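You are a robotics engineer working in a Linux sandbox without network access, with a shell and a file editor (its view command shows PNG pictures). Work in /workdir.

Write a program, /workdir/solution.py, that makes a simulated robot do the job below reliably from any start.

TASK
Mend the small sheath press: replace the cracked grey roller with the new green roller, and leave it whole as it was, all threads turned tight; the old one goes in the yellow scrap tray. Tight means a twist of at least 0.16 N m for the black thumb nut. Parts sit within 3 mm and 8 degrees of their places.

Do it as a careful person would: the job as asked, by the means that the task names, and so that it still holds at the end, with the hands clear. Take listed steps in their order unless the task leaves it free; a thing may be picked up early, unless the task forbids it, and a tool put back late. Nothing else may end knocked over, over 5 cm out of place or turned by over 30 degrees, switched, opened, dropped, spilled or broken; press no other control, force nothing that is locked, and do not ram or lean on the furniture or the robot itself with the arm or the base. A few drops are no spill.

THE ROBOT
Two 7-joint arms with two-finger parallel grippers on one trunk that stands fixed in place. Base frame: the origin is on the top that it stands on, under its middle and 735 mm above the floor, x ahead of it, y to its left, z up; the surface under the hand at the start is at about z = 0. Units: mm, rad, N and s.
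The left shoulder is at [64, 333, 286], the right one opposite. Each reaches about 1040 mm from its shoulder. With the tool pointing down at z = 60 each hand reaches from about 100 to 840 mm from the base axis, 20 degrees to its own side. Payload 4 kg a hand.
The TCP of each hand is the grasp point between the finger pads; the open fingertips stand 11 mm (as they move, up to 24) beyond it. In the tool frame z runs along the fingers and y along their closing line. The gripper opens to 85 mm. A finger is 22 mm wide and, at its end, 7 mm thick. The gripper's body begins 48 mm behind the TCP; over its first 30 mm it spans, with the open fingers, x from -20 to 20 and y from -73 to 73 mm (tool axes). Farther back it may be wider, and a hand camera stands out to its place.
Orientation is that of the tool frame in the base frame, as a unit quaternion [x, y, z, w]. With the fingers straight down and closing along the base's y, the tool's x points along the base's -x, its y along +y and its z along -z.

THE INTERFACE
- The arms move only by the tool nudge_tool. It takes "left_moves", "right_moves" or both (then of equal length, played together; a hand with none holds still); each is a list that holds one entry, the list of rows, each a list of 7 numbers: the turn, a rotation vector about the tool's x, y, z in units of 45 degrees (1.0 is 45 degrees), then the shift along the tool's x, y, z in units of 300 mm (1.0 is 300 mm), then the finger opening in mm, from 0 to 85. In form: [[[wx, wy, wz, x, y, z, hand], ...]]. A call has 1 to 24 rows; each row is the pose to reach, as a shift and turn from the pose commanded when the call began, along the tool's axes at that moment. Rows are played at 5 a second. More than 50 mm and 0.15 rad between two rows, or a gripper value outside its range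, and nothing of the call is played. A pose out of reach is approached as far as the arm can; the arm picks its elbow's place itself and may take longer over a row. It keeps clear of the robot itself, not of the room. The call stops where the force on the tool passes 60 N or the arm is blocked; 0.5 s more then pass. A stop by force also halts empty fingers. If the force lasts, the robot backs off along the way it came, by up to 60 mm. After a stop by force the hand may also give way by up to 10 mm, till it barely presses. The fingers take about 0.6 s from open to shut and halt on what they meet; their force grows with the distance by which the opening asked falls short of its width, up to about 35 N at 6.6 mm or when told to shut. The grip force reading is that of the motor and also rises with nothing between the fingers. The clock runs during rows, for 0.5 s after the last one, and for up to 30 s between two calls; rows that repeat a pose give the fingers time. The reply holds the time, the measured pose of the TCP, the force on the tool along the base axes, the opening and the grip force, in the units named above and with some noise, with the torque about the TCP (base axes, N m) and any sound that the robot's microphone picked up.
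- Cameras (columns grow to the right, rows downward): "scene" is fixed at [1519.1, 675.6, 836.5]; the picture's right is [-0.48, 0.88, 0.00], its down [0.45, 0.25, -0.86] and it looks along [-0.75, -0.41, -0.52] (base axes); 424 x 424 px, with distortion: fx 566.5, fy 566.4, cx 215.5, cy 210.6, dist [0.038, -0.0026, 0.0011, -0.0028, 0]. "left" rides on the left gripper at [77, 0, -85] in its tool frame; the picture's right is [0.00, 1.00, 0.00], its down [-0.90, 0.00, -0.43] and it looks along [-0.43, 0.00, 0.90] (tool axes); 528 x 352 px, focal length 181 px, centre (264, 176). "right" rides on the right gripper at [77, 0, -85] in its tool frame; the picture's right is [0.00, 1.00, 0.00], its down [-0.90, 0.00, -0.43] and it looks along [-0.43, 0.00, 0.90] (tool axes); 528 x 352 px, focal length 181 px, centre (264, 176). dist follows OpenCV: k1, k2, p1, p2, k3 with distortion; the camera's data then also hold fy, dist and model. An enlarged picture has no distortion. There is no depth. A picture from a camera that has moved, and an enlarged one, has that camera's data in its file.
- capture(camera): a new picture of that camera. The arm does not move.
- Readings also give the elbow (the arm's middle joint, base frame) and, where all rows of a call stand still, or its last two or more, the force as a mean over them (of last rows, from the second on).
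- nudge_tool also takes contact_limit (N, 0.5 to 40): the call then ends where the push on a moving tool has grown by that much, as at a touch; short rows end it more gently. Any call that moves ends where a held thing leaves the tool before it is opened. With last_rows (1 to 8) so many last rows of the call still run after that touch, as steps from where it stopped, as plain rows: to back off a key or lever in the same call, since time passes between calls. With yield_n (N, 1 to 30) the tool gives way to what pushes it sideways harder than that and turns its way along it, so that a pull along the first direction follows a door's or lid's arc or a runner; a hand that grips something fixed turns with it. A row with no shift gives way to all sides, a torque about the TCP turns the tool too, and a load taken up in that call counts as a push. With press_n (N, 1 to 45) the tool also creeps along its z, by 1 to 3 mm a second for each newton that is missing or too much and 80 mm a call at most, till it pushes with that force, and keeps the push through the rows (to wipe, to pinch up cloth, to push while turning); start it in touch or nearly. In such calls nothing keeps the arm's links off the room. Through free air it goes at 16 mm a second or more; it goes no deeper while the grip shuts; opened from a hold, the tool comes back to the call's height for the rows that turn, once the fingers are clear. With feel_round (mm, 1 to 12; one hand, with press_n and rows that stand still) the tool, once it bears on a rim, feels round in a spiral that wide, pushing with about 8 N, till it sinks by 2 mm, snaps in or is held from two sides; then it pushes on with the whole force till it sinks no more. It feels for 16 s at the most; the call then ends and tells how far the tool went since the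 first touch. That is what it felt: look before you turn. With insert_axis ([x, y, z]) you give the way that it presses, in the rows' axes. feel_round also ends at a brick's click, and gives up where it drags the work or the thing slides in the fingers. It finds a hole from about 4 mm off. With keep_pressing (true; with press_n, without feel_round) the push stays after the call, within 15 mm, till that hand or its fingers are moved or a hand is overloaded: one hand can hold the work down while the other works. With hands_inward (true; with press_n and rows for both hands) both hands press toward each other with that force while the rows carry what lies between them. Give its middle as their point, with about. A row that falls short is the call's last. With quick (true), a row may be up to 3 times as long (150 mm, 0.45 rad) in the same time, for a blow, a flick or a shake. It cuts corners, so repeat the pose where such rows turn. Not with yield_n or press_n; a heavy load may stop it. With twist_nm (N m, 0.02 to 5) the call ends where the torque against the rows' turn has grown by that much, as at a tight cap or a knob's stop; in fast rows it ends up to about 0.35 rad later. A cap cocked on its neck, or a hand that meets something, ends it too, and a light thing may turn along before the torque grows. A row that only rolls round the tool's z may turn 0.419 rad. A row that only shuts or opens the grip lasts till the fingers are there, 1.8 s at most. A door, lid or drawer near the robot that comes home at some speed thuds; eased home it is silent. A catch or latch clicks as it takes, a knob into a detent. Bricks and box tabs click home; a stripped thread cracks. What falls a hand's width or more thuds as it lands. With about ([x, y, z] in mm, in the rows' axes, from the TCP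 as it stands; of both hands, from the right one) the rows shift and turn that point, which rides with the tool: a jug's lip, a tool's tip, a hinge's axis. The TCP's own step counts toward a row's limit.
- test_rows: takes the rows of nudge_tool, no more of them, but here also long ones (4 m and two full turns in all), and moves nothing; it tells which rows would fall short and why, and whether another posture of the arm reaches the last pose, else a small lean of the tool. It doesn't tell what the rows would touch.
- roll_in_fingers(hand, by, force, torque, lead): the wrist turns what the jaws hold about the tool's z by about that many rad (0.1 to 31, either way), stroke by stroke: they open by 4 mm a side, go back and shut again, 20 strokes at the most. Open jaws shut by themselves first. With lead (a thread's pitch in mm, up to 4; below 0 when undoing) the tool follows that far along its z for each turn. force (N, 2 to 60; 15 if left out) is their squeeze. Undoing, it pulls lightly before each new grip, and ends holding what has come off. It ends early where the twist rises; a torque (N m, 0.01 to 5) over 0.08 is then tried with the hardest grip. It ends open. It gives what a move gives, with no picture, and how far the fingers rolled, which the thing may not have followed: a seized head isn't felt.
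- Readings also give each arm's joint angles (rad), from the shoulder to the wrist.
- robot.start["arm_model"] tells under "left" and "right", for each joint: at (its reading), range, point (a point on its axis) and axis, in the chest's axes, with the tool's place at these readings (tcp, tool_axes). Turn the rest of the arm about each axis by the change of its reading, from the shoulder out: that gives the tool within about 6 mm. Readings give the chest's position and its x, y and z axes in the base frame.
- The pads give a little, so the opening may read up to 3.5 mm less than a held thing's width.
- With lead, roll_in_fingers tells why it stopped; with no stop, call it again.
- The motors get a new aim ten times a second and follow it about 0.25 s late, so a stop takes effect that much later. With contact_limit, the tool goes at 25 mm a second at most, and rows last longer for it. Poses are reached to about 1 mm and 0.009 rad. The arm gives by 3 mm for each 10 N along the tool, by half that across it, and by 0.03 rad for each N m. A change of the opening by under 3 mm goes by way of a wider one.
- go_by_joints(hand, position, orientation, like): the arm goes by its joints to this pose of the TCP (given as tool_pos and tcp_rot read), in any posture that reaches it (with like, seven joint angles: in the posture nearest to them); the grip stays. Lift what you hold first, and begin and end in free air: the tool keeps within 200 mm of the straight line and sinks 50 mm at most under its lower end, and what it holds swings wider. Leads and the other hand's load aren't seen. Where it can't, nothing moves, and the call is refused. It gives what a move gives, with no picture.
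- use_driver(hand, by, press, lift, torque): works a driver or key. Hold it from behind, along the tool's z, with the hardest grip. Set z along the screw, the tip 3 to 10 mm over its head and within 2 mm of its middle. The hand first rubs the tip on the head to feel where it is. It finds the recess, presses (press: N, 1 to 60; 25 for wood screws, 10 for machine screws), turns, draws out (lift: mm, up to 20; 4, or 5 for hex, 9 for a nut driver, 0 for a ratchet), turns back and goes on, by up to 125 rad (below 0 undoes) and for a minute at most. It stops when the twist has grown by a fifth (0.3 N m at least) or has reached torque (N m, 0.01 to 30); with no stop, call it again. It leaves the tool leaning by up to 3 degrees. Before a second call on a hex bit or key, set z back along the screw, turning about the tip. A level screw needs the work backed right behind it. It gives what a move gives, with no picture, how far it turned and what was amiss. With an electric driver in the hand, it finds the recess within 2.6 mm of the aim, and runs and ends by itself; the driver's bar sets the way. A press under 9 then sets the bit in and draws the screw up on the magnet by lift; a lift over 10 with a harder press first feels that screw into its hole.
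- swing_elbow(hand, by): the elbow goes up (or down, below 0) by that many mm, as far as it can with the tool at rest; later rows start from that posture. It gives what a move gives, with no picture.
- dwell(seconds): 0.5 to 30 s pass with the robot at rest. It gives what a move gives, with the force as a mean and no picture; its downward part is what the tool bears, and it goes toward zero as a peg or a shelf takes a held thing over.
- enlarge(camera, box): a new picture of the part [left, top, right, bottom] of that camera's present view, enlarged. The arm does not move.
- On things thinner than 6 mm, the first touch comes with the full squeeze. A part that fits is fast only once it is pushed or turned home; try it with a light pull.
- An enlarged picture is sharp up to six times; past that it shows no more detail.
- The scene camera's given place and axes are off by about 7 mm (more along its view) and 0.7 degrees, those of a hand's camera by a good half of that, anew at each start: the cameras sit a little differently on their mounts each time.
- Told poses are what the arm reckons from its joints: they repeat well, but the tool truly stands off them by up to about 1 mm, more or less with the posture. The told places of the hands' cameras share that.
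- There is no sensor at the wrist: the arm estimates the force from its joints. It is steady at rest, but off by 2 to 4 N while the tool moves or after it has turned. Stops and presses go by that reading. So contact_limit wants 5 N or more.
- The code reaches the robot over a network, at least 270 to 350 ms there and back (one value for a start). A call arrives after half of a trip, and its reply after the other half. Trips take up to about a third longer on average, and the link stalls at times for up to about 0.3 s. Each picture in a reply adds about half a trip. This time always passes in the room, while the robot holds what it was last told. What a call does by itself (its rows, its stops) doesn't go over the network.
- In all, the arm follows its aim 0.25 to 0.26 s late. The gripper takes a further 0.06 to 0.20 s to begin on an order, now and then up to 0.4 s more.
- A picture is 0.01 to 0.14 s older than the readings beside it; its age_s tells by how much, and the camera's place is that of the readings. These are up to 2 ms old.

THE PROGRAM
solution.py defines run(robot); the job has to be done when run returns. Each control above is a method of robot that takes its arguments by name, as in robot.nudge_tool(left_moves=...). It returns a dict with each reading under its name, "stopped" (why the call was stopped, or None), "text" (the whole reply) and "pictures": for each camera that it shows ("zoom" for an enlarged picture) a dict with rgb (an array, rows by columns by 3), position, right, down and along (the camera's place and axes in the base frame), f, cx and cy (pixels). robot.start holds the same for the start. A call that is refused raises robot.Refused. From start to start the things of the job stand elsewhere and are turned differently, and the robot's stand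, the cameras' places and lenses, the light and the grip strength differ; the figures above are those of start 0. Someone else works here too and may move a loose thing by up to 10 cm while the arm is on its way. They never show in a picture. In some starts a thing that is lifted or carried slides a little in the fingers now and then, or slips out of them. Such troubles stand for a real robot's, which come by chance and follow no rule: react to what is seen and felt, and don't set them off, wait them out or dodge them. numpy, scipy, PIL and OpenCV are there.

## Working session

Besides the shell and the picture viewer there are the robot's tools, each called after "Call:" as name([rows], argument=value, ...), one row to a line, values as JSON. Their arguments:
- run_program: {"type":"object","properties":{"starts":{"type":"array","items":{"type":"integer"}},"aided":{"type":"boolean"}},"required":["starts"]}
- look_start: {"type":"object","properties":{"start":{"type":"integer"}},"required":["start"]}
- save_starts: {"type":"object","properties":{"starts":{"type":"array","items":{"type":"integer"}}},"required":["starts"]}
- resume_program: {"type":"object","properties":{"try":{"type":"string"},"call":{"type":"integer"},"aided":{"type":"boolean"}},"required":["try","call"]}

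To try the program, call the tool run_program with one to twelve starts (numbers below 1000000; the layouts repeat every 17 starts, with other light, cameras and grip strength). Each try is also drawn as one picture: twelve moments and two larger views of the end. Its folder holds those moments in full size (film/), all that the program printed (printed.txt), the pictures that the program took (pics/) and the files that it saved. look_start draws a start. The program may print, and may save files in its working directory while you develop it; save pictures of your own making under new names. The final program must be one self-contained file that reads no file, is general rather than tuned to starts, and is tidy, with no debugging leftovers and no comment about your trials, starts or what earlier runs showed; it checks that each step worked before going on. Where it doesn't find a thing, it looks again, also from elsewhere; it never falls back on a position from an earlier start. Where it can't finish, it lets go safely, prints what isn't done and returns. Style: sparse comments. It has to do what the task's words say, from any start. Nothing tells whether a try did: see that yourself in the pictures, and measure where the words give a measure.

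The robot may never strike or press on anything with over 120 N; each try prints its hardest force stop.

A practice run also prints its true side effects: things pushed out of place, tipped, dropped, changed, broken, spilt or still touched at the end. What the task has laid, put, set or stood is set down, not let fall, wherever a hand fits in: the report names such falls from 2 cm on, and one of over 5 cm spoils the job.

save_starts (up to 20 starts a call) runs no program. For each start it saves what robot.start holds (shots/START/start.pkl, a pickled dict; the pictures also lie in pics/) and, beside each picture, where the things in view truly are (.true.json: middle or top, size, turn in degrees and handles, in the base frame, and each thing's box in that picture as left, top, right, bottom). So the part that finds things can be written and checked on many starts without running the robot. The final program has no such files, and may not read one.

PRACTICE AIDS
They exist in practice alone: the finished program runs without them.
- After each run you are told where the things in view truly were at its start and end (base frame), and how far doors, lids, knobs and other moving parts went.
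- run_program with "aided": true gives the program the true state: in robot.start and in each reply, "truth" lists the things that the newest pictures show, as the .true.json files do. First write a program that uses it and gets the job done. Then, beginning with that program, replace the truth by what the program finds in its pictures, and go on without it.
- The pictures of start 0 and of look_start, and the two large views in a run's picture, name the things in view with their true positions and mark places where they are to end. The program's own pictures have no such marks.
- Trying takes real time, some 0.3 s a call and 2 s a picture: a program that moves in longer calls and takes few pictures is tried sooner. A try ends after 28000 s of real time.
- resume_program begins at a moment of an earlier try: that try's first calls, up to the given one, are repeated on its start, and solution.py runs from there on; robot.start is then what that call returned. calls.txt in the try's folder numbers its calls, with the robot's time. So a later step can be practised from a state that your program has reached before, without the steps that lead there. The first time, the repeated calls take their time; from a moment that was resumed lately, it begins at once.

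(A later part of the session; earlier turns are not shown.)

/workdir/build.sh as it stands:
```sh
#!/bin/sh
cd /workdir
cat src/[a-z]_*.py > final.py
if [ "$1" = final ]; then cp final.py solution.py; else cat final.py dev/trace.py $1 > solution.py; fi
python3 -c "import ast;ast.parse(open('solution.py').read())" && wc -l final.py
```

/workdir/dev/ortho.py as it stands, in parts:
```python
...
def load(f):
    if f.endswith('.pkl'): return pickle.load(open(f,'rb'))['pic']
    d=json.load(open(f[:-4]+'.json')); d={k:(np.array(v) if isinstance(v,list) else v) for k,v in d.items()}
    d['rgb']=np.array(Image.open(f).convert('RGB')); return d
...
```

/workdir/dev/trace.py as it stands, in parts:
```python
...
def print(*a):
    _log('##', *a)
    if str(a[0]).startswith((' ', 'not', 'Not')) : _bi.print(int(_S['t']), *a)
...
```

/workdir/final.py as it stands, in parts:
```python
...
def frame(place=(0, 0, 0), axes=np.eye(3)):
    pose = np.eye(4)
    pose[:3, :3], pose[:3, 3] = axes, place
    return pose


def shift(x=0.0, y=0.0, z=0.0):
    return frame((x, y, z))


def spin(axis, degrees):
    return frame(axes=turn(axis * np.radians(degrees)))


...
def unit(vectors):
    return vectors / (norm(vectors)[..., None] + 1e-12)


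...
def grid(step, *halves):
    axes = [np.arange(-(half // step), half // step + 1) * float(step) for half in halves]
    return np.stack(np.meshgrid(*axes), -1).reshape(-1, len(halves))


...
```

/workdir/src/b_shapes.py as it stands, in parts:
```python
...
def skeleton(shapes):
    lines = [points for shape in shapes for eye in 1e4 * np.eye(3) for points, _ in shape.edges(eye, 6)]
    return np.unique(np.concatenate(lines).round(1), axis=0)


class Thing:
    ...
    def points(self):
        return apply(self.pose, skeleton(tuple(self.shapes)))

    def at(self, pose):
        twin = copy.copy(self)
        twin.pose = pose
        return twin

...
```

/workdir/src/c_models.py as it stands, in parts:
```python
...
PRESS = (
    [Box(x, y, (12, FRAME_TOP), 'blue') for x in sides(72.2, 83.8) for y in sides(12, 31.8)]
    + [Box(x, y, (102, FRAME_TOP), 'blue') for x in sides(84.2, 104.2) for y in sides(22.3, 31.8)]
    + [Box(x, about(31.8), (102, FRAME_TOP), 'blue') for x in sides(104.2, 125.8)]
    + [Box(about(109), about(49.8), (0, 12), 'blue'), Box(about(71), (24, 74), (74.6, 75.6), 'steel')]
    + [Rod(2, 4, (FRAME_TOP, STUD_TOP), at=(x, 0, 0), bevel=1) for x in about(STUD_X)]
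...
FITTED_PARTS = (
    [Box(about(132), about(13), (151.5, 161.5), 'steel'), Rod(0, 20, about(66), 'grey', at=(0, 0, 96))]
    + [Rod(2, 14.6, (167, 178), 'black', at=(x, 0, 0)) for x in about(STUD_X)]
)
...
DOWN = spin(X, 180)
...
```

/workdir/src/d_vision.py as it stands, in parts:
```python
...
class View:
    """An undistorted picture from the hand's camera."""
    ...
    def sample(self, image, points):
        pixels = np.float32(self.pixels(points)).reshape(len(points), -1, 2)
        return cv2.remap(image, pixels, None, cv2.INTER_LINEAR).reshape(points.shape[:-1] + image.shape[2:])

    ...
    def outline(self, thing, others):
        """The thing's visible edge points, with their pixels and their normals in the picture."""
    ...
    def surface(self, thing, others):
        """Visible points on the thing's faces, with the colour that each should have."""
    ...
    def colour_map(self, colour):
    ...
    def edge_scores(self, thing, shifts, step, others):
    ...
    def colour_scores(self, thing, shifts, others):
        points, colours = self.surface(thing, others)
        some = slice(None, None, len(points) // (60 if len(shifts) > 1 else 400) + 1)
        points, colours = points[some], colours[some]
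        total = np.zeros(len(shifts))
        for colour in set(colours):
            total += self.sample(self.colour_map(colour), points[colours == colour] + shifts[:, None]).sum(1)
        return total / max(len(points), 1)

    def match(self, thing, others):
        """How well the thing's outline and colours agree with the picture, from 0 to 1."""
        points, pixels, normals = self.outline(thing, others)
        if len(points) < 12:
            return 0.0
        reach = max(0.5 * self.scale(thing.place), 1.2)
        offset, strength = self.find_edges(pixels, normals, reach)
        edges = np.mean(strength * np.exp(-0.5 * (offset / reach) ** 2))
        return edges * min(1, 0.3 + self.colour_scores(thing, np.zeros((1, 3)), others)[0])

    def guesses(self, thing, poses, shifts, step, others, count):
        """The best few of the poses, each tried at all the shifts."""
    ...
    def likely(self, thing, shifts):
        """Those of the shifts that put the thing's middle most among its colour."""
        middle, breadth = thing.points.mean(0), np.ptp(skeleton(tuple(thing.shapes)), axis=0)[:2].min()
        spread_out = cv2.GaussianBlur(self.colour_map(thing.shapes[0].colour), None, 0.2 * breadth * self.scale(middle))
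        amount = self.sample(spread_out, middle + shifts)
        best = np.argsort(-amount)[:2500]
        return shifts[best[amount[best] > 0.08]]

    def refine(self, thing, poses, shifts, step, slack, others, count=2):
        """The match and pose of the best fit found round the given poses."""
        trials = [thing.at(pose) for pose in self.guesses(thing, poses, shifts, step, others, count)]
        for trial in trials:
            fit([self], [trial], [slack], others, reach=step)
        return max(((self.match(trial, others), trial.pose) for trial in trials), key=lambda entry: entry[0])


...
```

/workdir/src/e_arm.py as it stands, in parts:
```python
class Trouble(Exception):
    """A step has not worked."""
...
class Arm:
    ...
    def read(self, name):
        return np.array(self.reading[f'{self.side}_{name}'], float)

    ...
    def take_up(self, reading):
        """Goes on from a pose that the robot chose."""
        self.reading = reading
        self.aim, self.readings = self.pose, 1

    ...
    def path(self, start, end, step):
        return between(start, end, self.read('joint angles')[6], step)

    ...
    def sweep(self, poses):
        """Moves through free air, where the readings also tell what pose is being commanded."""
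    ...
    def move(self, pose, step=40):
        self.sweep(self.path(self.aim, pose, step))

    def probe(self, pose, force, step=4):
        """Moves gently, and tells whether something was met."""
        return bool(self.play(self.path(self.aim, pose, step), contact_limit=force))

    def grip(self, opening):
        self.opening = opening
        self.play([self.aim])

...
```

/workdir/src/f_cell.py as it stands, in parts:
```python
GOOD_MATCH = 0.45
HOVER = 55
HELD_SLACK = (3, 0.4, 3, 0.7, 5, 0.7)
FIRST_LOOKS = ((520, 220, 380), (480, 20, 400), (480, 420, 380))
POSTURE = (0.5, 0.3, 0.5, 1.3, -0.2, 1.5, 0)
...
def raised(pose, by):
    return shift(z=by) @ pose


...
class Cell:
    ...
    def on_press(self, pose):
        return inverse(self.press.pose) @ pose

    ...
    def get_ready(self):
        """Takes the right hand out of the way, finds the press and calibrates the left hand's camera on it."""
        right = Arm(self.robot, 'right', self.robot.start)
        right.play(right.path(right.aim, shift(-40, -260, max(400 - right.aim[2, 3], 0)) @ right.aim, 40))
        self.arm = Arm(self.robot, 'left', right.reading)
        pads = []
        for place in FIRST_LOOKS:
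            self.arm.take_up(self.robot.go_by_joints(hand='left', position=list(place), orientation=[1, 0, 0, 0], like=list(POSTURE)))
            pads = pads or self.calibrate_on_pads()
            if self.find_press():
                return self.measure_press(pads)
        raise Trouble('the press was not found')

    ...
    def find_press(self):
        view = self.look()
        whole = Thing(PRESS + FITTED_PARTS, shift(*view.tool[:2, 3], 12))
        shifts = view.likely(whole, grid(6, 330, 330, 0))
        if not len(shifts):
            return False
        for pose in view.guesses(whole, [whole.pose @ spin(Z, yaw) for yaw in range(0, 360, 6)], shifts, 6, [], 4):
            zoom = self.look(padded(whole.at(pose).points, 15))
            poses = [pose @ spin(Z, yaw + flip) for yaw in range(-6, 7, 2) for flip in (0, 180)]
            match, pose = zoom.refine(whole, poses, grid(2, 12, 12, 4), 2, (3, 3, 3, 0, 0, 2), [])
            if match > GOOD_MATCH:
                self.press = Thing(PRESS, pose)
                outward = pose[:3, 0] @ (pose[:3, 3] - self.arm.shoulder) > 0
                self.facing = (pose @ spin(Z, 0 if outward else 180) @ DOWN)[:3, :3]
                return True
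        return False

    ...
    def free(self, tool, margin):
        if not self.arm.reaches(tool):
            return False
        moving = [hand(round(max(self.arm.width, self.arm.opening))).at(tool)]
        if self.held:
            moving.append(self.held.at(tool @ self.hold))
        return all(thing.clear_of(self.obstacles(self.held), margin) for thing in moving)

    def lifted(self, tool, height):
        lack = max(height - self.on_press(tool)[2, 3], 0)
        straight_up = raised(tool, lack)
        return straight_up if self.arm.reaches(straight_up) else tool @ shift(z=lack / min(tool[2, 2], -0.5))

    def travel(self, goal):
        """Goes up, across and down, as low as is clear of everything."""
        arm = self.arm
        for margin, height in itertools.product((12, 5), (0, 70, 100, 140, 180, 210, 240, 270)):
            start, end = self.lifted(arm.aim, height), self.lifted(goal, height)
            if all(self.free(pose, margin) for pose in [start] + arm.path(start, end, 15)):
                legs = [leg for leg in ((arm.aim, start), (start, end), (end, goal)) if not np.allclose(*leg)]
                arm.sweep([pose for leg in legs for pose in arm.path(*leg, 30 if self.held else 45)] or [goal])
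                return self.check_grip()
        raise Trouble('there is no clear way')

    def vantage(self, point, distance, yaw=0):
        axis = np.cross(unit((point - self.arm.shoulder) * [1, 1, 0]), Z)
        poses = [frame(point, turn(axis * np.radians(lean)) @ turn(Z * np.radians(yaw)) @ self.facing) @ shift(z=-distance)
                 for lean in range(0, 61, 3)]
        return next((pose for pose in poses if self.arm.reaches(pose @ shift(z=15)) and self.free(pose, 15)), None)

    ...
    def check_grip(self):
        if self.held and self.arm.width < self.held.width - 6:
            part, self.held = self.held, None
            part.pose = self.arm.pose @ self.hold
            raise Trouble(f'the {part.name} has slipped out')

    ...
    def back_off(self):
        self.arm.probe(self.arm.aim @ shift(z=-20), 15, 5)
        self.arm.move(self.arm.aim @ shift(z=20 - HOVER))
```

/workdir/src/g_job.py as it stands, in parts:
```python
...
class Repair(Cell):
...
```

```bash
cd /workdir && cat src/g_job.py dev/trace.py dev/off.py
```

```text
TIGHT = 0.3
FITTED = ('near nut', 'far nut', 'top bar', 'near block', 'far block', 'grey roller')


class Repair(Cell):
    def __init__(self, robot):
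        self.nuts = [Nut('near nut', shift(-STUD_X, 0, 170.5), (-205, 145)), Nut('far nut', shift(STUD_X, 0, 170.5), (185, 160))]
        self.bar = Bar('top bar', shift(z=156.5), (10, 155))
        self.blocks = [Block('near block', shift(-SLOT_X, 0, 105), (-245, 155)), Block('far block', shift(SLOT_X, 0, 105), (-160, 145))]
        self.old, self.new = Roller('grey', shift(z=96), (175, 95)), Roller('green', shift(z=96), (175, 95))
        self.tray = Tray('scrap tray')
        super().__init__(robot, [*self.nuts, self.bar, *self.blocks, self.old, self.new, self.tray])

    def steps(self):
        yield 'finding the green roller', self.seek, self.new, BOARD_LOOKS[0]
        yield 'finding the scrap tray', self.seek, self.tray, BOARD_LOOKS[3]
        for nut in self.nuts:
            yield f'undoing the {nut.name}', self.unscrew, nut
        for part in (self.bar, *self.blocks):
            yield f'taking off the {part.name}', self.take_off, part
        yield 'scrapping the grey roller', self.scrap
        for part in (self.new, *self.blocks, self.bar, *self.nuts):
            yield f'fitting the {part.name}', self.mount, part
        for nut in self.nuts:
            yield f'tightening the {nut.name}', self.tighten, nut

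    def off_seat(self, part):
        """How far the part is from its seat: sideways, upwards and in its lean."""
        pose = inverse(part.seat) @ self.on_press(part.pose)
        lean = abs(90 - angle(pose[:3, 0], Z)) if isinstance(part, Roller) else angle(pose[:3, 2], Z)
        return norm(pose[:2, 3]), pose[2, 3], lean

    def seated(self, part):
        sideways, up, lean = self.off_seat(part)
        return sideways < 2.5 and -2.5 < up < (10 if isinstance(part, Nut) else 1.8) and lean < 7

    def over_nut(self, nut):
        """Centres the open fingers on the nut at their present height and turn."""
        self.arm.opening = 44
        place = nut.place * [1, 1, 0] + self.arm.pose[2, 3] * Z
        self.arm.move(frame(place, self.facing), 10)

    def unscrew(self, nut):
        if not self.seated(nut):
            return self.take_off(nut)
        self.approach(nut)
        for _ in range(4):
            if 'come off' in self.arm.roll(by=-31, lead=-nut.pitch, force=30):
                place = nut.place * [1, 1, 0] + self.arm.pose[2, 3] * Z
                self.arm.aim = frame(place, self.arm.aim[:3, :3])
                self.arm.take_up(self.arm.reading)
                self.take(nut, inverse(nut.grasp()))
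                return self.park()
            self.over_nut(nut)
        raise Trouble(f'the {nut.name} does not come off')

    def take_off(self, part):
        if self.on_press(part.pose)[2, 3] > 40:
            self.pick(part)
            self.park()

    def scrapped(self):
        return (abs(apply(inverse(self.tray.pose), self.old.points)).max(0) < (92, 107, 48)).all()

    def scrap(self):
        if not self.scrapped():
            self.seek(self.tray)
            self.pick(self.old)
            for _ in range(4):
                before = self.tray.place
                self.travel(raised(self.tool_for(self.place_in_tray()), 110))
                if not self.track(self.tray) and not self.scan(self.tray, before):
                    self.seek(self.tray)
                if norm(self.tray.place - before) < 8:
                    break
            self.set_down(self.place_in_tray())
            self.arm.move(raised(self.arm.aim, 90))
            if not self.track(self.tray):
                self.seek(self.tray)
        if not self.scrapped():
            raise Trouble('the grey roller does not lie in the tray')

    def place_in_tray(self):
        for x, roll in itertools.product((0, 20, -20, 40, -40), (0, 10, -10, 20, -20)):
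            pose = self.tray.pose @ shift(x, 0, self.tray.floor + self.old.base) @ spin(Z, 90) @ spin(X, roll)
            if self.fits(self.old.at(pose), self.tool_for(pose), 52):
                return pose
        raise Trouble('the tray is out of reach')

    def mount(self, part):
        for _ in range(3):
            if self.seated(part):
                return
            self.pick(part)
            seat = self.press.pose @ part.seat
            tool = self.tool_for(seat)
            if angle(tool[:3, 2], -Z) < 9 and norm(apply(self.hold, apply(part.grasp(), [0, 0, 0]))) < 9:
                self.insert(part)
            else:
                self.park()
        if not self.seated(part):
            raise Trouble(f'the {part.name} does not sit in its place')

    def sight_seat(self, part):
        """The part's seat, from a look at the press from where the hand now is."""
        press = self.press.at(self.press.pose)
        aim = apply(self.arm.pose, [60 if isinstance(part, (Bar, Roller)) else 0, 0, 0])
        near = (norm((press.points - aim)[:, :2]) < 65) & (press.points[:, 2] > press.place[2] + 100)
        view = self.look(padded(press.points[near], 5))
        fit([view], [press], [(1.5, 1.5, 0.2, 0, 0, 0.05)], self.others()[1:], 1.5)
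        if view.match(press, self.others()[1:]) < 0.7 * GOOD_MATCH:
            raise Trouble('the press is not where it was')
        return press.pose @ part.seat

    def insert(self, part):
        arm = self.arm
        depth = part.mouth - part.seat[2, 3]
        self.travel(raised(self.tool_for(self.press.pose @ part.seat), depth + 16))
        self.check_hold()
        tool = self.tool_for(self.sight_seat(part))
        arm.move(raised(tool, depth + 6), 5)
        self.check_grip()
        if isinstance(part, Nut):
            tool = raised(tool, part.thread_start - part.seat[2, 3])
        for _ in range(4):
            self.lower(tool)
            if self.caught() if isinstance(part, Nut) else arm.pose[2, 3] - tool[2, 3] < 1.8:
                return self.let_go()
            if isinstance(part, Nut):
                self.lower(tool)
            if not self.feel_for_way_in(part, tool):
                break
            tool = frame((arm.pose - tool)[:3, 3] * [1, 1, 0]) @ tool
        raise Trouble(f'the {part.name} does not go in')

    def lower(self, tool):
        for force in (8, 8, 8):
            before = self.arm.pose[2, 3]
            met = self.arm.probe(raised(tool, -2), force, 3)
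            self.check_grip()
            if not met or before - self.arm.pose[2, 3] < 1:
                return

    def caught(self):
        """Whether the thread holds the nut against a light pull."""
        level = self.arm.pose[2, 3]
        rest = raised(self.arm.aim, level - self.arm.aim[2, 3])
        self.arm.play([rest, raised(rest, 2), raised(rest, 4)])
        caught = self.arm.pose[2, 3] - level < 2
        if caught:
            self.arm.play([rest])
        return caught

    def feel_for_way_in(self, part, tool):
        """Rubs the part round in a widening spiral, lightly pressed down, till it sinks."""
        level = self.arm.pose[2, 3]
        pressed = raised(tool, level - 2 - tool[2, 3])
        turns = np.arange(1, 11) / 10
        for ring in range(7):
            ring = 0.5 * (ring + turns) * np.exp(2j * np.pi * turns)
            across = 0.2 if isinstance(part, Roller) else 1
            self.arm.play([pressed @ shift(point.real, across * point.imag) for point in ring], contact_limit=14)
            self.check_grip()
            if self.arm.pose[2, 3] < level - 0.9:
                return True
        return False

    def tighten(self, nut):
        self.approach(nut)
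        for _ in range(5):
            stop = self.arm.roll(by=25, lead=nut.pitch, torque=TIGHT)
            if stop:
                break
            self.over_nut(nut)
        self.over_nut(nut)
        self.back_off()
        if not self.track(nut) or abs(self.off_seat(nut)[1]) > 2.5:
            raise Trouble(f'the {nut.name} has not run down')

    def recover(self):
        """Empties the hand safely and lifts it clear."""
        if self.held:
            self.lift()
            self.park()
        else:
            self.arm.grip(min(max(self.arm.width, self.arm.opening) + 6, 85))
            self.back_off()

    def run(self):
        self.get_ready()
        for name, action, *details in self.steps():
            print(name)
            for attempt in range(5):
                try:
                    if attempt:
                        self.recover()
                    action(*details)
                    break
                except Trouble as trouble:
                    print(' ', trouble)
            else:
                raise Trouble(f'not done: {name}')
        self.travel(self.lifted(self.arm.aim, 280))


def run(robot):
    try:
        Repair(robot).run()
    except Trouble as trouble:
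        print(trouble)


# ---- development tracing ----
import pickle as _pk, time as _time, builtins as _bi
np.set_printoptions(precision=1, suppress=True, linewidth=250)
_S = dict(t=0, n=0, truth=[], job=None, f=None)
def _log(*a):
    if _S['f'] is None: _S['f'] = open('log.txt', 'w')
    _bi.print(f"{_S['t']:7.1f}", *a, file=_S['f'], flush=True)
def print(*a):
    _log('##', *a)
    if str(a[0]).startswith((' ', 'not', 'Not')) : _bi.print(int(_S['t']), *a)
def _e(P):
    return np.r_[P[:3, 3], Rotation.from_matrix(P[:3, :3]).as_euler('ZYX', degrees=True)]
def _truth(part):
    key = {'Nut': 'nut', 'Bar': 'bar', 'Block': 'block', 'Spring': 'spring', 'Tray': 'tray'}.get(type(part).__name__) or part.name
    c = [t for t in _S['truth'] if key in t['name'] and 'centre' in t]
    if not c or part.pose is None: return ''
    mid = apply(part.pose, [0, 0, {'block': 21.2, 'tray': 15}.get(key, 0)])
    t = min(c, key=lambda t: norm(t['centre'] - mid))
    return f"true {t['centre']} {t['yaw']} tilt {t['tilt']} err {mid - t['centre']}"
class _Robot:
    def __init__(s, r): s.r = r; s.start = r.start; s.Refused = r.Refused; s.k = 0
    def __getattr__(s, name):
        def call(**kw):
            r = getattr(s.r, name)(**kw); s.k += 1
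            if 'pictures' in r and r['pictures']:
                _S['truth'] = r.get('truth') or []
                job = _S['job']; pic = dict(list(r['pictures'].values())[0])
                pic['rgb'] = cv2.imencode('.png', pic['rgb'])[1]
                _S['n'] = s.k
                _pk.dump(dict(pic=pic, w=job.arm.width, truth=_S['truth'], mount=View.mount, white=View.white, press=job.press and job.press.pose,
                              parts={p.name: p.pose for p in job.parts}, held=job.held and job.held.name, hold=job.hold), open(f'v{s.k:04d}.pkl', 'wb'))
            elif 'clock' in r:
                _S['t'] = r['clock']
                R = Rotation.from_quat(r['left_tcp_rot']).as_matrix()
                extra = [l[:260] for l in r['text'].split('\n') if not l.startswith(('right_', 'left_', 'chest', 'clock', 'left joint', 'right joint', 'stopped in', 'left joints'))]
                opts = {k: v for k, v in kw.items() if 'moves' not in k and k not in ('hand', 'like', 'position', 'orientation')}
                rows = kw.get('left_moves', [[]])[0]
                _log(f'  {s.k}', name[:5], len(rows), opts or '', _e(frame(r['left_tool_pos'], R @ DOWN[:3, :3])), 'F', r['left_ft_force'], 'w', r['left_grip_width'], 'q', np.array(r['left_joint angles'])[[0, 2, 5, 6]],
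                     ('CONTACT' if "row's line" in (r['stopped'] or '') else (r['stopped'] or '')[:300]), *extra)
            return r
        return call
def _wrap(cls, name, after):
    f = getattr(cls, name)
    def g(self, *a, **k):
        t = _time.process_time()
        out = f(self, *a, **k)
        after(self, a, out, _time.process_time() - t)
        return out
    setattr(cls, name, g)
_wrap(View, 'refine', lambda s, a, o, t: _S.update(m=round(o[0], 2)))
_wrap(Cell, 'track', lambda s, a, o, t: _log('track', _S['n'], a[0].name, _S['m'], _e(a[0].pose), _truth(a[0])))
_wrap(Cell, 'check_hold', lambda s, a, o, t: _log('hold', _S['n'], s.held.name, _S['m'], _e(DOWN @ s.hold), _truth(s.held)))
_wrap(Cell, 'scan', lambda s, a, o, t: _log('scan', a[0].name, o, round(t, 1)))
_wrap(Cell, 'plan_grasp', lambda s, a, o, t: _log('plan', _e(o[0])[3:], _e(o[1] @ DOWN), o[2], round(t, 1)))
_wrap(Cell, 'find_press', lambda s, a, o, t: _log('find_press', o, _S.get('m'), s.press and _e(s.press.pose), round(t, 1)))
_wrap(Cell, 'measure_press', lambda s, a, o, t: _log('press', _e(s.press.pose), 'mount', _e(View.mount), View.white))
_wrap(Cell, 'free_spot', lambda s, a, o, t: _log('spot', s.on_press(o)[:3, 3], round(t, 1)))
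_wrap(Repair, 'sight_seat', lambda s, a, o, t: _log('seat', _S['n'], (inverse(a[0].seat) @ s.on_press(o))[:3, 3], 'tool', _e(s.tool_for(o) @ DOWN)))
_init = Cell.__init__
def _init2(s, *a): _init(s, *a); _S['job'] = s
Cell.__init__ = _init2
_run = run
def run(robot):
    try: _run(_Robot(robot))
    except Exception:
        import traceback; _log(traceback.format_exc()); raise
import pickle,glob,sys
exec(''.join(open(f).read() for f in sorted(glob.glob('/workdir/src/[a-d]_*.py'))))
np.set_printoptions(precision=2,suppress=True,linewidth=200)
def lv(pat):
    f=sorted(glob.glob(pat))[0]; d=pickle.load(open(f,'rb')); v=View(d['pic'],d['w']); v.d=d; v.file=f; return v
def draw(v,things,sc=2,hand=False,gamma=0.7):
    im=cv2.resize(np.uint8(255*(v.rgb/255)**gamma),None,fx=sc,fy=sc,interpolation=cv2.INTER_CUBIC)
    for t in list(things)+[v.hand]*hand:
        p,px,n=v.outline(t,things)
        for q in px: cv2.circle(im,tuple(np.int32(((q+.5)*sc-.5)*16)),18,(0,255,255),-1,cv2.LINE_AA,4)
    return im
def save(ims,n,out='/workdir/pics/m.png'):
    h=max(i.shape[0] for i in ims);w=max(i.shape[1] for i in ims)
    m=np.zeros((h*((len(ims)+n-1)//n),w*n,3),'u1')
    for k,i in enumerate(ims): m[k//n*h:k//n*h+i.shape[0],k%n*w:k%n*w+i.shape[1]]=i
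    cv2.imwrite(out,m[...,::-1])
def show(P): return np.r_[P[:3,3],np.degrees(turn_vector(P[:3,:3]))]
```

```bash
cd /workdir && ./build.sh && ls runs | tail
```

```text
1242 final.py
006_start0
007_start0
008_start0
009_start0
010_start1
010_start2
010_start3
010_start4
010_start5
010_start6
```

Call:
run_program(starts=[0], aided=true)

```text
start 0: the program ran to its end; ended at 36 s after 19 calls; force stops 0; side effects: none; picture: runs/011_start0/film.png
truly, at the start (base frame, mm): green roller middle [831.0, 156.0, 32.0], turned 174.0 degrees; brass bearing block middle [658.0, 179.0, 138.0], turned -180.0 degrees; red rubber spring middle [658.0, 180.0, 153.0], turned -180.0 degrees; brass bearing block middle [502.0, 179.0, 138.0], turned -180.0 degrees; red rubber spring middle [502.0, 180.0, 153.0], turned 180.0 degrees; top bar middle [580.0, 179.0, 168.0], turned 180.0 degrees; black thumb nut middle [695.0, 179.0, 182.0], turned -180.0 degrees; black thumb nut middle [465.0, 179.0, 182.0], turned -180.0 degrees; cracked grey roller middle [580.0, 178.0, 108.0], turned -180.0 degrees; mangle scrap top [265.0, 169.0, 16.0], turned -180.0 degrees; sheath press leaflet middle [619.0, -134.0, 133.0], turned 163.0 degrees; yellow scrap tray middle [265.0, 168.0, 27.0], turned -180.0 degrees
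truly, at the end (base frame, mm): green roller middle [831.0, 156.0, 32.0], turned 174.0 degrees; brass bearing block middle [658.0, 179.0, 138.0], turned -180.0 degrees; red rubber spring middle [658.0, 180.0, 153.0], turned -180.0 degrees; brass bearing block middle [502.0, 179.0, 138.0], turned -180.0 degrees; red rubber spring middle [502.0, 180.0, 153.0], turned 180.0 degrees; top bar middle [580.0, 179.0, 168.0], turned 180.0 degrees; black thumb nut middle [695.0, 179.0, 182.0], turned -180.0 degrees; black thumb nut middle [465.0, 179.0, 182.0], turned -180.0 degrees; cracked grey roller middle [580.0, 178.0, 108.0], turned -180.0 degrees; mangle scrap top [265.0, 169.0, 16.0], turned -180.0 degrees; small sheath press crank middle [567.0, 178.0, 66.0], turned to 17.4 degrees (shut 0.0, open 360.0); small sheath press middle [580.0, 191.0, 98.0], turned -180.0 degrees; repair work board middle [565.0, 211.0, 17.0], turned -180.0 degrees; sheath press leaflet middle [619.0, -134.0, 133.0], turned 163.0 degrees; yellow scrap tray middle [265.0, 168.0, 27.0], turned -180.0 degrees
truly, parts that move: small sheath press crank turns from 0 (shut) to 360 (open) degrees: 17.4 at the start, 17.4 to 17.4 on the way, 17.4 at the end
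```

```bash
cd /workdir && cat runs/011_start0/log.txt; cat runs/011_start0/printed.txt; ls runs/011_start0
```

```text
    2.4   1 nudge 0  [ 308.8  214.9  454.5 -180.     0.1    0.1] F [0.2, -0.5, 0.8] w 85.1 q [0.9 0.4 1.8 2.7] 
   11.3   2 go_by 0  [520.8 220.1 380.2   0.    0.1   0.1] F [-0.8, -3.2, -3.3] w 85.1 q [ 0.5  0.5  1.6 -0.1] 
   12.7   3 nudge 1  [520.6 220.  380.4   0.    0.    0.1] F [-0.8, -3.3, -3.1] w 45.2 q [ 0.5  0.5  1.6 -0.1] 
   13.7   4 nudge 1  [520.6 220.  380.3   0.    0.    0.1] F [-0.7, -3.5, -2.7] w 45.2 q [ 0.5  0.5  1.6 -0.1] 
   16.2   7 nudge 1  [520.6 220.  380.3   0.    0.    0.1] F [-0.9, -3.6, -2.7] w 85.1 q [ 0.5  0.5  1.6 -0.1] 
   17.2   8 nudge 1  [520.6 220.  380.4   0.    0.    0.1] F [-0.8, -3.6, -2.5] w 85.1 q [ 0.5  0.5  1.6 -0.1] 
   17.2 find_press True 0.51 [622.4 177.2  10.8  -0.3   0.   -0. ] 1.6
   24.4   13 nudge 12  [621.8 177.5 290.3  89.7   0.    0.2] F [-0.6, -3.2, -3.1] w 85.1 q [ 0.6  0.8  1.6 -1.6] 
   30.1   15 nudge 22  [622.4 176.7 291.4 -75.5  -0.    0.2] F [0.2, -3.1, -2.5] w 85.1 q [0.3 0.1 1.5 1.1] 
   31.4   16 nudge 2  [622.  177.  291.1 -90.4   0.    0.2] F [-0.3, -2.9, -2.2] w 85.1 q [0.3 0.1 1.5 1.3] 
   35.1   18 nudge 12  [621.9 177.2 290.8  -0.2  -0.1  -0.3] F [1.1, -4.0, -4.1] w 85.1 q [ 0.4  0.4  1.6 -0.1] 
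   35.1 ## there is no clear way
calls.txt
film
film.png
log.txt
pics
printed.txt
solution.py
v0005.pkl
v0006.pkl
v0009.pkl
v0010.pkl
v0011.pkl
v0012.pkl
v0014.pkl
v0017.pkl
v0019.pkl
```

```bash
cd /workdir && cat > dev/off.py <<'EOF'
import pickle,glob,sys,time
exec(''.join(open(f).read() for f in sorted(glob.glob('/workdir/src/[a-z]_*.py'))))
np.set_printoptions(precision=2,suppress=True,linewidth=200)
def lv(run,k):
    f=glob.glob(f'/workdir/runs/{run}*/v{k:04d}.pkl')[0]; d=pickle.load(open(f,'rb'))
    pic=dict(d['pic']); pic['rgb']=cv2.imdecode(pic['rgb'],-1)
    View.mount=d['mount']; View.white=d['white']
    v=View(pic,d['w']); v.d=d; v.file=f
    j=Repair(None); v.job=j
    if d['press'] is not None: j.press=Thing(PRESS,d['press'])
    for p in j.parts:
        p.pose=d['parts'].get(p.name)
        if p.name==d['held']: j.held=p; j.hold=d['hold']; p.pose=v.tool@j.hold
    v.part={p.name:p for p in j.parts}
    return v
def draw(v,things=None,sc=2,hand=False,gamma=0.7,label=None):
    if things is None: things=[t for t in [v.job.press]+v.job.parts if t is not None and t.pose is not None]
    im=cv2.resize(np.uint8(255*(v.rgb/255)**gamma),None,fx=sc,fy=sc,interpolation=cv2.INTER_CUBIC)
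    for t in list(things)+[v.hand]*hand:
        p,px,n=v.outline(t,[o for o in things if o is not t])
        for q in px: cv2.circle(im,tuple(np.int32(((q+.5)*sc-.5)*16)),int(9*sc)+2,(0,255,255),-1,cv2.LINE_AA,4)
    cv2.putText(im,label or v.file.split('/runs/')[-1],(4,14),0,0.45,(255,0,0),1,cv2.LINE_AA)
    return im
def save(ims,n,out='/workdir/pics/m.png'):
    h=max(i.shape[0] for i in ims);w=max(i.shape[1] for i in ims)
    m=np.zeros((h*((len(ims)+n-1)//n),w*n,3),'u1')
    for k,i in enumerate(ims): m[k//n*h:k//n*h+i.shape[0],k%n*w:k%n*w+i.shape[1]]=i
    cv2.imwrite(out,m[...,::-1])
def show(P): return np.r_[P[:3,3],Rotation.from_matrix(P[:3,:3]).as_euler('ZYX',degrees=True)]
EOF
cat > vv.py <<'EOF'
import sys
exec(open('/workdir/dev/off.py').read())
a=sys.argv[1:]
plain='-p' in a
a=[x for x in a if x!='-p']
ims=[]
for x in a:
    if not x.isdigit() or len(x)==3 and x is a[0]: run=x; continue
    v=lv(run,int(x)); ims.append(draw(v,[] if plain else None,sc=1 if len(a)>5 else 1.5))
save(ims,3 if len(a)>5 else 2)
EOF
python3 vv.py 011_ 5 6 9 10 11 12 14 17 19
```

```text
(no output)
```

View /workdir/pics/m.png

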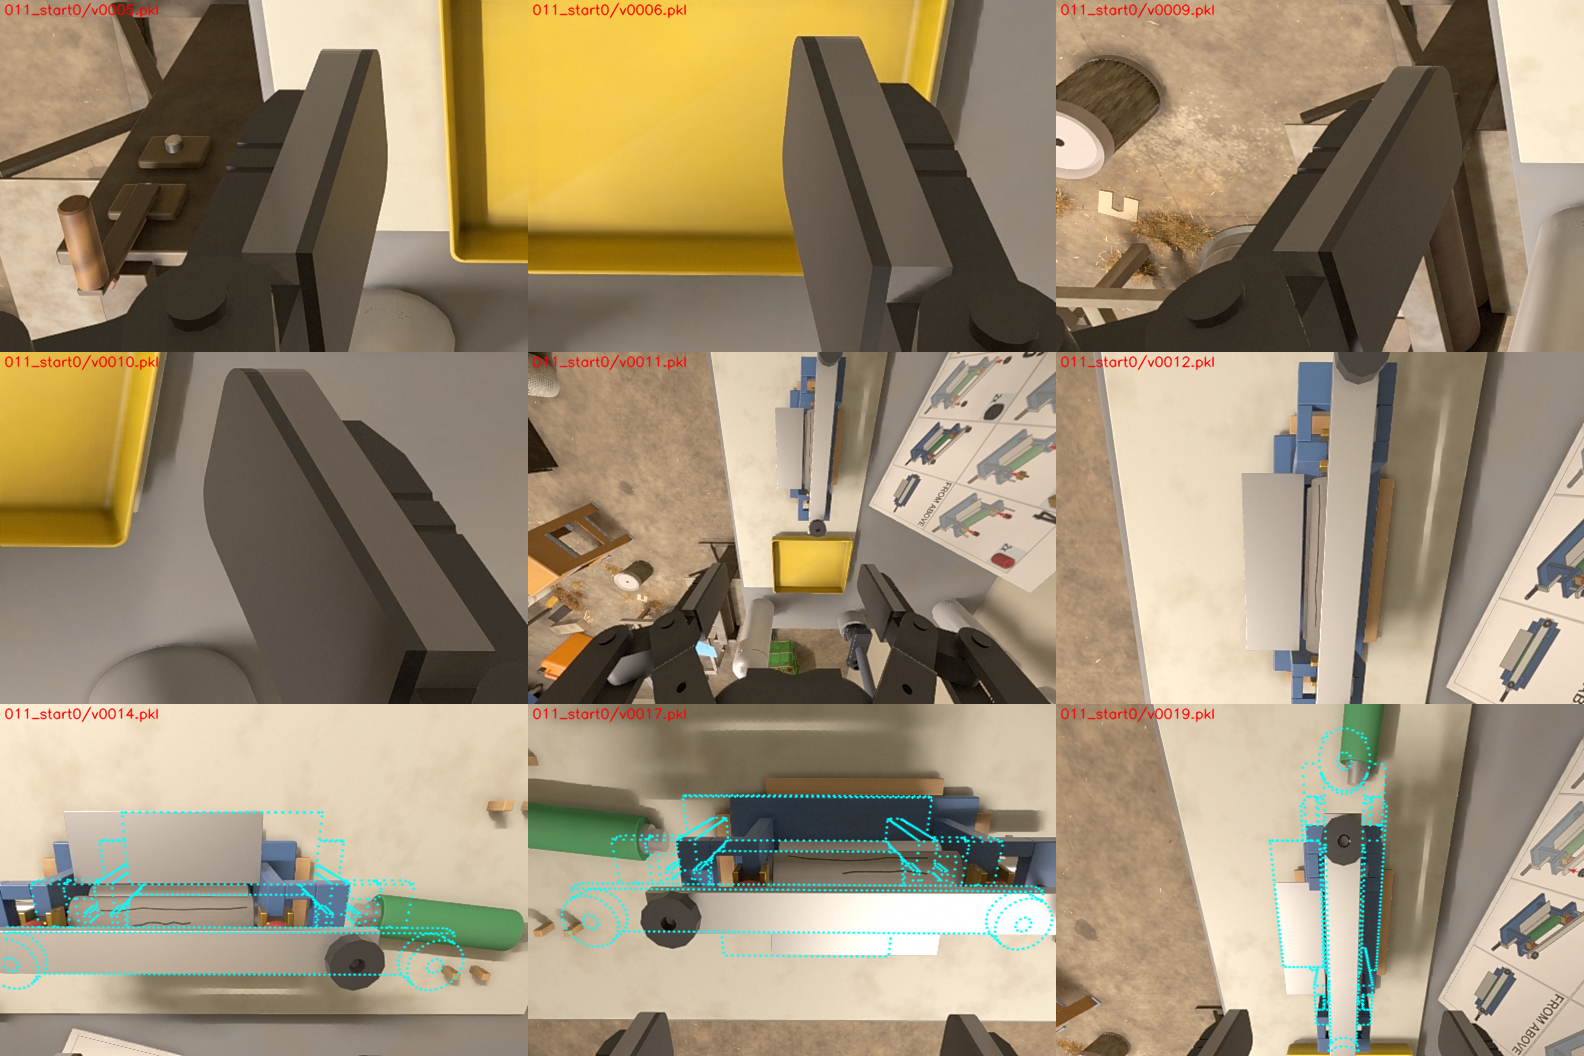

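```bash
cd /workdir && cat > dev/t1.py <<'EOF'
exec(open('/workdir/dev/off.py').read())
view=lv('011_',11)
print(show(View.mount))
whole = Thing(PRESS + FITTED_PARTS, shift(*view.tool[:2, 3], 12))
shifts = view.likely(whole, grid(6, 330, 330, 0))
print(len(shifts), shifts.min(0), shifts.max(0))
T=whole.at(shift(580,179,12))
print('true', view.edge_scores(T,np.zeros((1,3)),6,[]), view.colour_scores(T,np.zeros((1,3)),[]), view.match(T,[]))
for pose in view.guesses(whole, [whole.pose @ spin(Z, yaw) for yaw in range(0, 360, 6)], shifts, 6, [], 4):
    T=whole.at(pose)
    print(show(pose), view.edge_scores(T,np.zeros((1,3)),6,[]), view.colour_scores(T,np.zeros((1,3)),[]), view.match(T,[]))
z=lv('011_',12)
for x in (580,622):
    m,p=z.refine(whole,[shift(x,179,12)],grid(2,12,12,4),2,(3,3,3,0,0,2),[]); print(m,show(p))
    pts,cols=z.surface(whole.at(p),[])
    for c in set(cols): print(c,(cols==c).sum(), z.sample(z.colour_map(c),pts[cols==c]).mean())
EOF
python3 dev/t1.py
```

```text
[-0.77 -1.8   1.94 -0.33 -0.08  0.04]
573 [ -90. -270.    0.] [198.  18.   0.]
true [0.44] [0.87] 0.7428404416407085
[634.49 177.92  12.     0.     0.     0.  ] [0.33] [0.69] 0.5581945762505066
[586.49 -26.08  12.   -36.     0.     0.  ] [0.03] [0.56] 0.2579556117533653
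[520.49 177.92  12.     0.     0.     0.  ] [0.16] [0.58] 0.3909043086860251
[586.49 -50.08  12.   -60.     0.     0.  ] [0.07] [0.57] 0.268584784956746
0.7665906988501335 [580.23 177.36  12.29  -0.11   0.    -0.  ]
grey 21 0.94555336
steel 177 0.99726814
blue 62 0.8424482
black 7 0.97517073
0.5258678679360564 [610.09 176.88   6.46  -0.1   -0.    -0.  ]
grey 23 0.80089885
steel 180 0.8934931
blue 61 0.5983132
black 6 0.0011216458
```

```bash
cd /workdir && python3 - <<'EOF'
import re
s=open('src/d_vision.py').read()
old=s[s.index("        some = slice(None, None, len(points) // (60 if"):s.index("    def match(self")]
new='''        scores = []
        for colour in set(colours):
            patch = points[colours == colour]
            patch = patch[::len(patch) // (50 if len(shifts) > 1 else 400) + 1]
            scores.append(self.sample(self.colour_map(colour), patch + shifts[:, None]).mean(1))
        return np.mean(scores or [np.zeros(len(shifts))], axis=0)

'''
s=s.replace(old,new)
s=s.replace("np.ptp(skeleton(tuple(thing.shapes)), axis=0)[:2].min()","np.ptp(skeleton(tuple(thing.shapes)), axis=0)[:2].mean()")
s=s.replace("amount[best] > 0.08]","amount[best] > 0.03]")
open('src/d_vision.py','w').write(s)
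s=open('src/f_cell.py').read()
s=s.replace("FIRST_LOOKS = ((520, 220, 380), (480, 20, 400), (480, 420, 380))","FIRST_LOOKS = ((560, 200, 380), (520, 0, 400), (520, 420, 380))")
s=s.replace("""            self.arm.take_up(self.robot.go_by_joints(hand='left', position=list(place), orientation=[1, 0, 0, 0], like=list(POSTURE)))
""","""            self.arm.take_up(self.robot.go_by_joints(hand='left', position=list(place), orientation=outward, like=list(POSTURE)))
""")
s=s.replace("""        pads = []
        for place in FIRST_LOOKS:""","""        pads, outward = [], Rotation.from_matrix((spin(Y, -15) @ DOWN)[:3, :3]).as_quat().tolist()
        for place in FIRST_LOOKS:""")
s=s.replace("            if match > GOOD_MATCH:\n                self.press","            if match > 0.55:\n                self.press")
open('src/f_cell.py','w').write(s)
EOF
python3 dev/t1.py && ./build.sh
```

```text
[-0.77 -1.8   1.94 -0.33 -0.08  0.04]
1600 [-126. -330.    0.] [198.  42.   0.]
true [0.44] [0.85] 0.7428404416407085
[544.49 177.92  12.     0.     0.     0.  ] [0.27] [0.53] 0.46988852358325855
[610.49 177.92  12.     0.     0.     0.  ] [0.33] [0.53] 0.4929374160799042
[634.49 177.92  12.     6.     0.     0.  ] [0.21] [0.4] 0.25759552813310466
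[616.49 171.92  12.   180.     0.     0.  ] [0.16] [0.39] 0.23142652477005476
0.7665906988501335 [580.23 177.36  12.29  -0.11   0.    -0.  ]
steel 177 0.99726814
grey 21 0.94555336
black 7 0.97517073
blue 62 0.8424482
0.4593228212599907 [610.09 176.88   6.46  -0.1   -0.    -0.  ]
black 6 0.0011216458
steel 180 0.8934931
grey 23 0.80089885
blue 61 0.5983132
1242 final.py
```

Call:
run_program(starts=[0], aided=true)

```text
start 0: the program ran to its end; ended at 67 s after 38 calls; force stops 0; side effects: none; picture: runs/012_start0/film.png
truly, at the start (base frame, mm): green roller middle [831.0, 156.0, 32.0], turned 174.0 degrees; brass bearing block middle [658.0, 179.0, 138.0], turned -180.0 degrees; red rubber spring middle [658.0, 180.0, 153.0], turned -180.0 degrees; brass bearing block middle [502.0, 179.0, 138.0], turned -180.0 degrees; red rubber spring middle [502.0, 180.0, 153.0], turned 180.0 degrees; top bar middle [580.0, 179.0, 168.0], turned 180.0 degrees; black thumb nut middle [695.0, 179.0, 182.0], turned -180.0 degrees; black thumb nut middle [465.0, 179.0, 182.0], turned -180.0 degrees; cracked grey roller middle [580.0, 178.0, 108.0], turned -180.0 degrees; mangle scrap top [265.0, 169.0, 16.0], turned -180.0 degrees; sheath press leaflet middle [619.0, -134.0, 133.0], turned 163.0 degrees; yellow scrap tray middle [265.0, 168.0, 27.0], turned -180.0 degrees
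truly, at the end (base frame, mm): green roller middle [831.0, 156.0, 32.0], turned 174.0 degrees; brass bearing block middle [658.0, 179.0, 138.0], turned -180.0 degrees; red rubber spring middle [658.0, 180.0, 153.0], turned -180.0 degrees; brass bearing block middle [502.0, 179.0, 138.0], turned -180.0 degrees; red rubber spring middle [502.0, 180.0, 153.0], turned 180.0 degrees; top bar middle [580.0, 179.0, 168.0], turned 180.0 degrees; black thumb nut middle [695.0, 179.0, 182.0], turned -180.0 degrees; black thumb nut middle [465.0, 179.0, 182.0], turned -180.0 degrees; cracked grey roller middle [580.0, 178.0, 108.0], turned -180.0 degrees; mangle scrap top [265.0, 169.0, 16.0], turned -180.0 degrees; small sheath press crank middle [567.0, 178.0, 66.0], turned to 17.4 degrees (shut 0.0, open 360.0); small sheath press middle [580.0, 191.0, 98.0], turned -180.0 degrees; repair work board middle [565.0, 211.0, 17.0], turned -180.0 degrees
truly, parts that move: small sheath press crank turns from 0 (shut) to 360 (open) degrees: 17.4 at the start, 17.4 to 17.4 on the way, 17.4 at the end
45   there is no clear way
52   there is no clear way
57   a move was stopped (out of reach)
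62   a move was stopped (out of reach)
66   a move was stopped (out of reach)
66 not done: finding the scrap tray
```

```bash
cd /workdir && cat runs/012_start0/log.txt; ls runs/012_start0 | tr '\n' ' '
```

```text
    2.4   1 nudge 0  [ 308.8  214.9  454.5 -180.     0.1    0.1] F [0.2, -0.5, 0.8] w 85.1 q [0.9 0.4 1.8 2.7] 
   11.5   2 go_by 0  [559.8 200.2 379.8  -0.1 -14.9   0.3] F [0.1, -2.5, -3.1] w 85.1 q [ 0.7  0.6  1.3 -0.1] 
   12.9   3 nudge 1  [559.7 200.2 379.9  -0.1 -14.9   0.3] F [0.1, -2.7, -2.8] w 45.2 q [ 0.7  0.6  1.3 -0.1] 
   14.0   4 nudge 1  [559.7 200.2 379.9  -0.1 -14.9   0.3] F [0.0, -2.6, -2.4] w 45.2 q [ 0.7  0.6  1.3 -0.1] 
   16.4   7 nudge 1  [559.7 200.2 379.8  -0.1 -14.9   0.3] F [0.0, -2.7, -2.2] w 85.1 q [ 0.7  0.6  1.3 -0.1] 
   17.4   8 nudge 1  [559.7 200.2 379.8  -0.1 -14.9   0.3] F [0.1, -2.8, -2.1] w 85.1 q [ 0.7  0.6  1.3 -0.1] 
   17.4 find_press True 0.82 [580.4 177.2  11.7  -0.2  -0.   -0. ] 2.5
   25.4   13 nudge 12  [580.9 176.6 292.1  89.8   0.1  -0.2] F [0.0, -0.9, -1.1] w 85.1 q [ 0.7  0.8  1.5 -1.5] 
   31.1   15 nudge 22  [580.8 177.1 291.7 -75.4   0.1   0.1] F [0.8, -1.6, -2.4] w 85.1 q [0.4 0.1 1.5 1.1] 
   32.4   16 nudge 2  [581.1 177.2 291.6 -90.3  -0.1  -0.2] F [-0.2, -2.2, -2.3] w 85.1 q [0.3 0.1 1.5 1.3] 
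   36.1   18 nudge 12  [580.  176.8 291.4   0.2   0.2  -0.2] F [0.6, -3.1, -3.2] w 85.1 q [ 0.5  0.4  1.5 -0.1] 
   38.0   20 nudge 3  [695.2 176.8 246.9  -0.    0.3  -0.2] F [0.4, -2.1, -2.4] w 85.1 q [ 0.3  0.4  1.7 -0.1] 
   40.8   22 nudge 6  [465.5 177.1 246.8   0.    0.   -0.2] F [1.9, -2.3, -4.1] w 85.1 q [ 0.7  0.4  1.2 -0.2] 
   40.8 press [580.1 177.4  11.3  -0.2   0.   -0. ] mount [-0.9 -1.8  2.  -0.4 -0.   0. ] [222.9 200.2 166. ]
   40.8 ## finding the green roller
   45.9   24 nudge 9  [831.7 204.8 194.6   0.1 -14.9  -2.6] F [1.1, -2.0, -3.3] w 85.1 q [ 0.2  0.4  1.5 -0.1] 
   45.9 track 26 green roller 0.9 [831.2 154.5  31.  173.4   0.   -0. ] true [831.0, 156.0, 32.0] 174.0 tilt 0 err [ 0.2 -1.5 -1. ]
   45.9 scan green roller True 1.1
   45.9 ## finding the scrap tray
   45.9 ##   there is no clear way
   49.2   27 nudge 1  [831.7 204.4 195.5   0.1 -14.9  -2.6] F [2.1, -2.3, -3.6] w 85.1 q [ 0.2  0.4  1.5 -0.1] 
   50.8   28 nudge 4 {'contact_limit': 15} [826.7 204.9 215.5   0.1 -14.9  -2.6] F [-1.0, -1.2, -0.7] w 85.1 q [ 0.2  0.4  1.5 -0.1] 
   52.0   29 nudge 1  [817.7 207.1 248.8   0.2 -15.1  -2.5] F [-1.5, 0.0, 1.1] w 85.1 q [ 0.2  0.4  1.6 -0.1] 
   52.0 ##   there is no clear way
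   53.0   30 nudge 1  [817.1 206.7 248.2   0.1 -14.9  -2.6] F [-1.0, 0.1, 1.3] w 85.1 q [ 0.2  0.4  1.6 -0.1] 
   55.0   31 nudge 5 {'contact_limit': 15} [811.7 207.6 268.    0.1 -15.2  -2.6] F [-0.9, -0.9, -0.1] w 85.1 q [ 0.2  0.5  1.7 -0.1] 
   57.3   32 nudge 1  [804.  208.7 288.7   0.1 -15.4  -2.4] F [-0.4, 1.0, -2.2] w 85.1 q [ 0.2  0.6  1.7 -0.1]  left hand out of reach, approached as far as the arm can: row 1 (row 1: joint 4 at its end (1 is at the shoulder); short by 12.0 mm and 0.0 rad)
   57.3 ##   a move was stopped (out of reach)
   58.4   33 nudge 1  [804.8 208.9 288.7   0.1 -15.5  -2.4] F [-0.6, 1.6, -2.3] w 85.1 q [ 0.2  0.6  1.7 -0.1] 
   60.5   34 nudge 5 {'contact_limit': 15} [797.4 209.  308.    0.1 -15.9  -2.4] F [1.0, -1.9, 1.3] w 85.1 q [ 0.2  0.7  1.7 -0.1] 
   62.6   35 nudge 1  [793.9 210.7 318.5   0.1 -16.   -2.6] F [0.2, -2.8, 1.0] w 85.1 q [ 0.2  0.7  1.8 -0.1]  left hand out of reach, approached as far as the arm can: row 1 (row 1: joint 4 at its end (1 is at the shoulder); short by 24.0 mm and 0.0 rad)
   62.6 ##   a move was stopped (out of reach)
   63.7   36 nudge 1  [793.9 210.7 318.6   0.1 -16.   -2.6] F [0.4, -2.8, 1.2] w 85.1 q [ 0.2  0.7  1.8 -0.1] 
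   65.7   37 nudge 4 {'contact_limit': 15} [786.2 211.5 337.4   0.1 -16.4  -2.4] F [-0.4, 1.3, 0.1] w 85.1 q [ 0.2  0.8  1.8 -0.1] 
   66.8   38 nudge 1  [786.2 211.5 337.    0.1 -16.3  -2.4] F [-0.3, 1.2, 0.5] w 85.1 q [ 0.2  0.8  1.8 -0.1]  left hand out of reach, approached as far as the arm can: row 1 (row 1: joint 4 at its end (1 is at the shoulder); short by 35.0 mm and 0.0 rad)
   66.8 ##   a move was stopped (out of reach)
   66.8 ## not done: finding the scrap tray
calls.txt film film.png log.txt pics printed.txt solution.py v0005.pkl v0006.pkl v0009.pkl v0010.pkl v0011.pkl v0012.pkl v0014.pkl v0017.pkl v0019.pkl v0021.pkl v0023.pkl v0025.pkl v0026.pkl 
```

```bash
cd /workdir && python3 - <<'EOF'
s=open('src/f_cell.py').read()
old=s[s.index("    def lifted(self"):s.index("    def vantage(self")]
new='''    def lifted(self, tool, height):
        """The pose raised to this height, and drawn towards the shoulder as far as the reach asks."""
        tool = raised(tool, max(height - self.on_press(tool)[2, 3], 0))
        inward = unit((self.arm.shoulder - tool[:3, 3]) * [1, 1, 0])
        return next(filter(self.arm.reaches, (frame(inward * way) @ tool for way in range(0, 250, 5))), tool)

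    def travel(self, goal):
        """Goes up, across and down, as low as is clear of everything."""
        arm = self.arm
        for margin, height in itertools.product((12, 5), (0, 70, 100, 140, 180, 210, 240, 270)):
            start, end = self.lifted(arm.aim, height), self.lifted(goal, height)
            if (all(self.free(pose, margin) for pose in [start] + arm.path(start, end, 15))
                    and all(self.free(pose, 2) for pose in arm.path(arm.aim, start, 20) + arm.path(goal, end, 20))):
                legs = [leg for leg in ((arm.aim, start), (start, end), (end, goal)) if not np.allclose(*leg)]
                arm.sweep([pose for leg in legs for pose in arm.path(*leg, 30 if self.held else 45)] or [goal])
                return self.check_grip()
        raise Trouble('there is no clear way')

'''
s=s.replace(old,new)
s=s.replace("""        self.arm.probe(self.arm.aim @ shift(z=-20), 15, 5)
        self.arm.move(self.arm.aim @ shift(z=20 - HOVER))
""","""        self.arm.probe(self.arm.aim @ shift(z=-20), 15, 5)
        self.arm.move(self.lifted(self.arm.aim @ shift(z=20 - HOVER), 0))
""")
open('src/f_cell.py','w').write(s)
s=open('src/g_job.py').read()
s=s.replace("""        else:
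            self.arm.grip(min(""","""        elif not self.free(self.arm.aim, 15):
            self.arm.grip(min(""")
open('src/g_job.py','w').write(s)
s=open('src/d_vision.py').read()
s=s.replace("amount[best] > 0.03]","amount[best] > 0.005]")
open('src/d_vision.py','w').write(s)
EOF
python3 dev/t1.py | head -8 && ./build.sh
```

```text
[-0.77 -1.8   1.94 -0.33 -0.08  0.04]
2500 [-150. -330.    0.] [198.  60.   0.]
true [0.44] [0.85] 0.7428404416407085
[562.49 177.92  12.     0.     0.     0.  ] [0.35] [0.63] 0.603028905247264
[604.49 177.92  12.     0.     0.     0.  ] [0.34] [0.58] 0.5598603864534061
[646.49  87.92  12.   180.     0.     0.  ] [0.19] [0.44] 0.21491985950680007
[628.49 177.92  12.     0.     0.     0.  ] [0.33] [0.44] 0.41527140671728685
0.7665906988501335 [580.23 177.36  12.29  -0.11   0.    -0.  ]
1244 final.py
```

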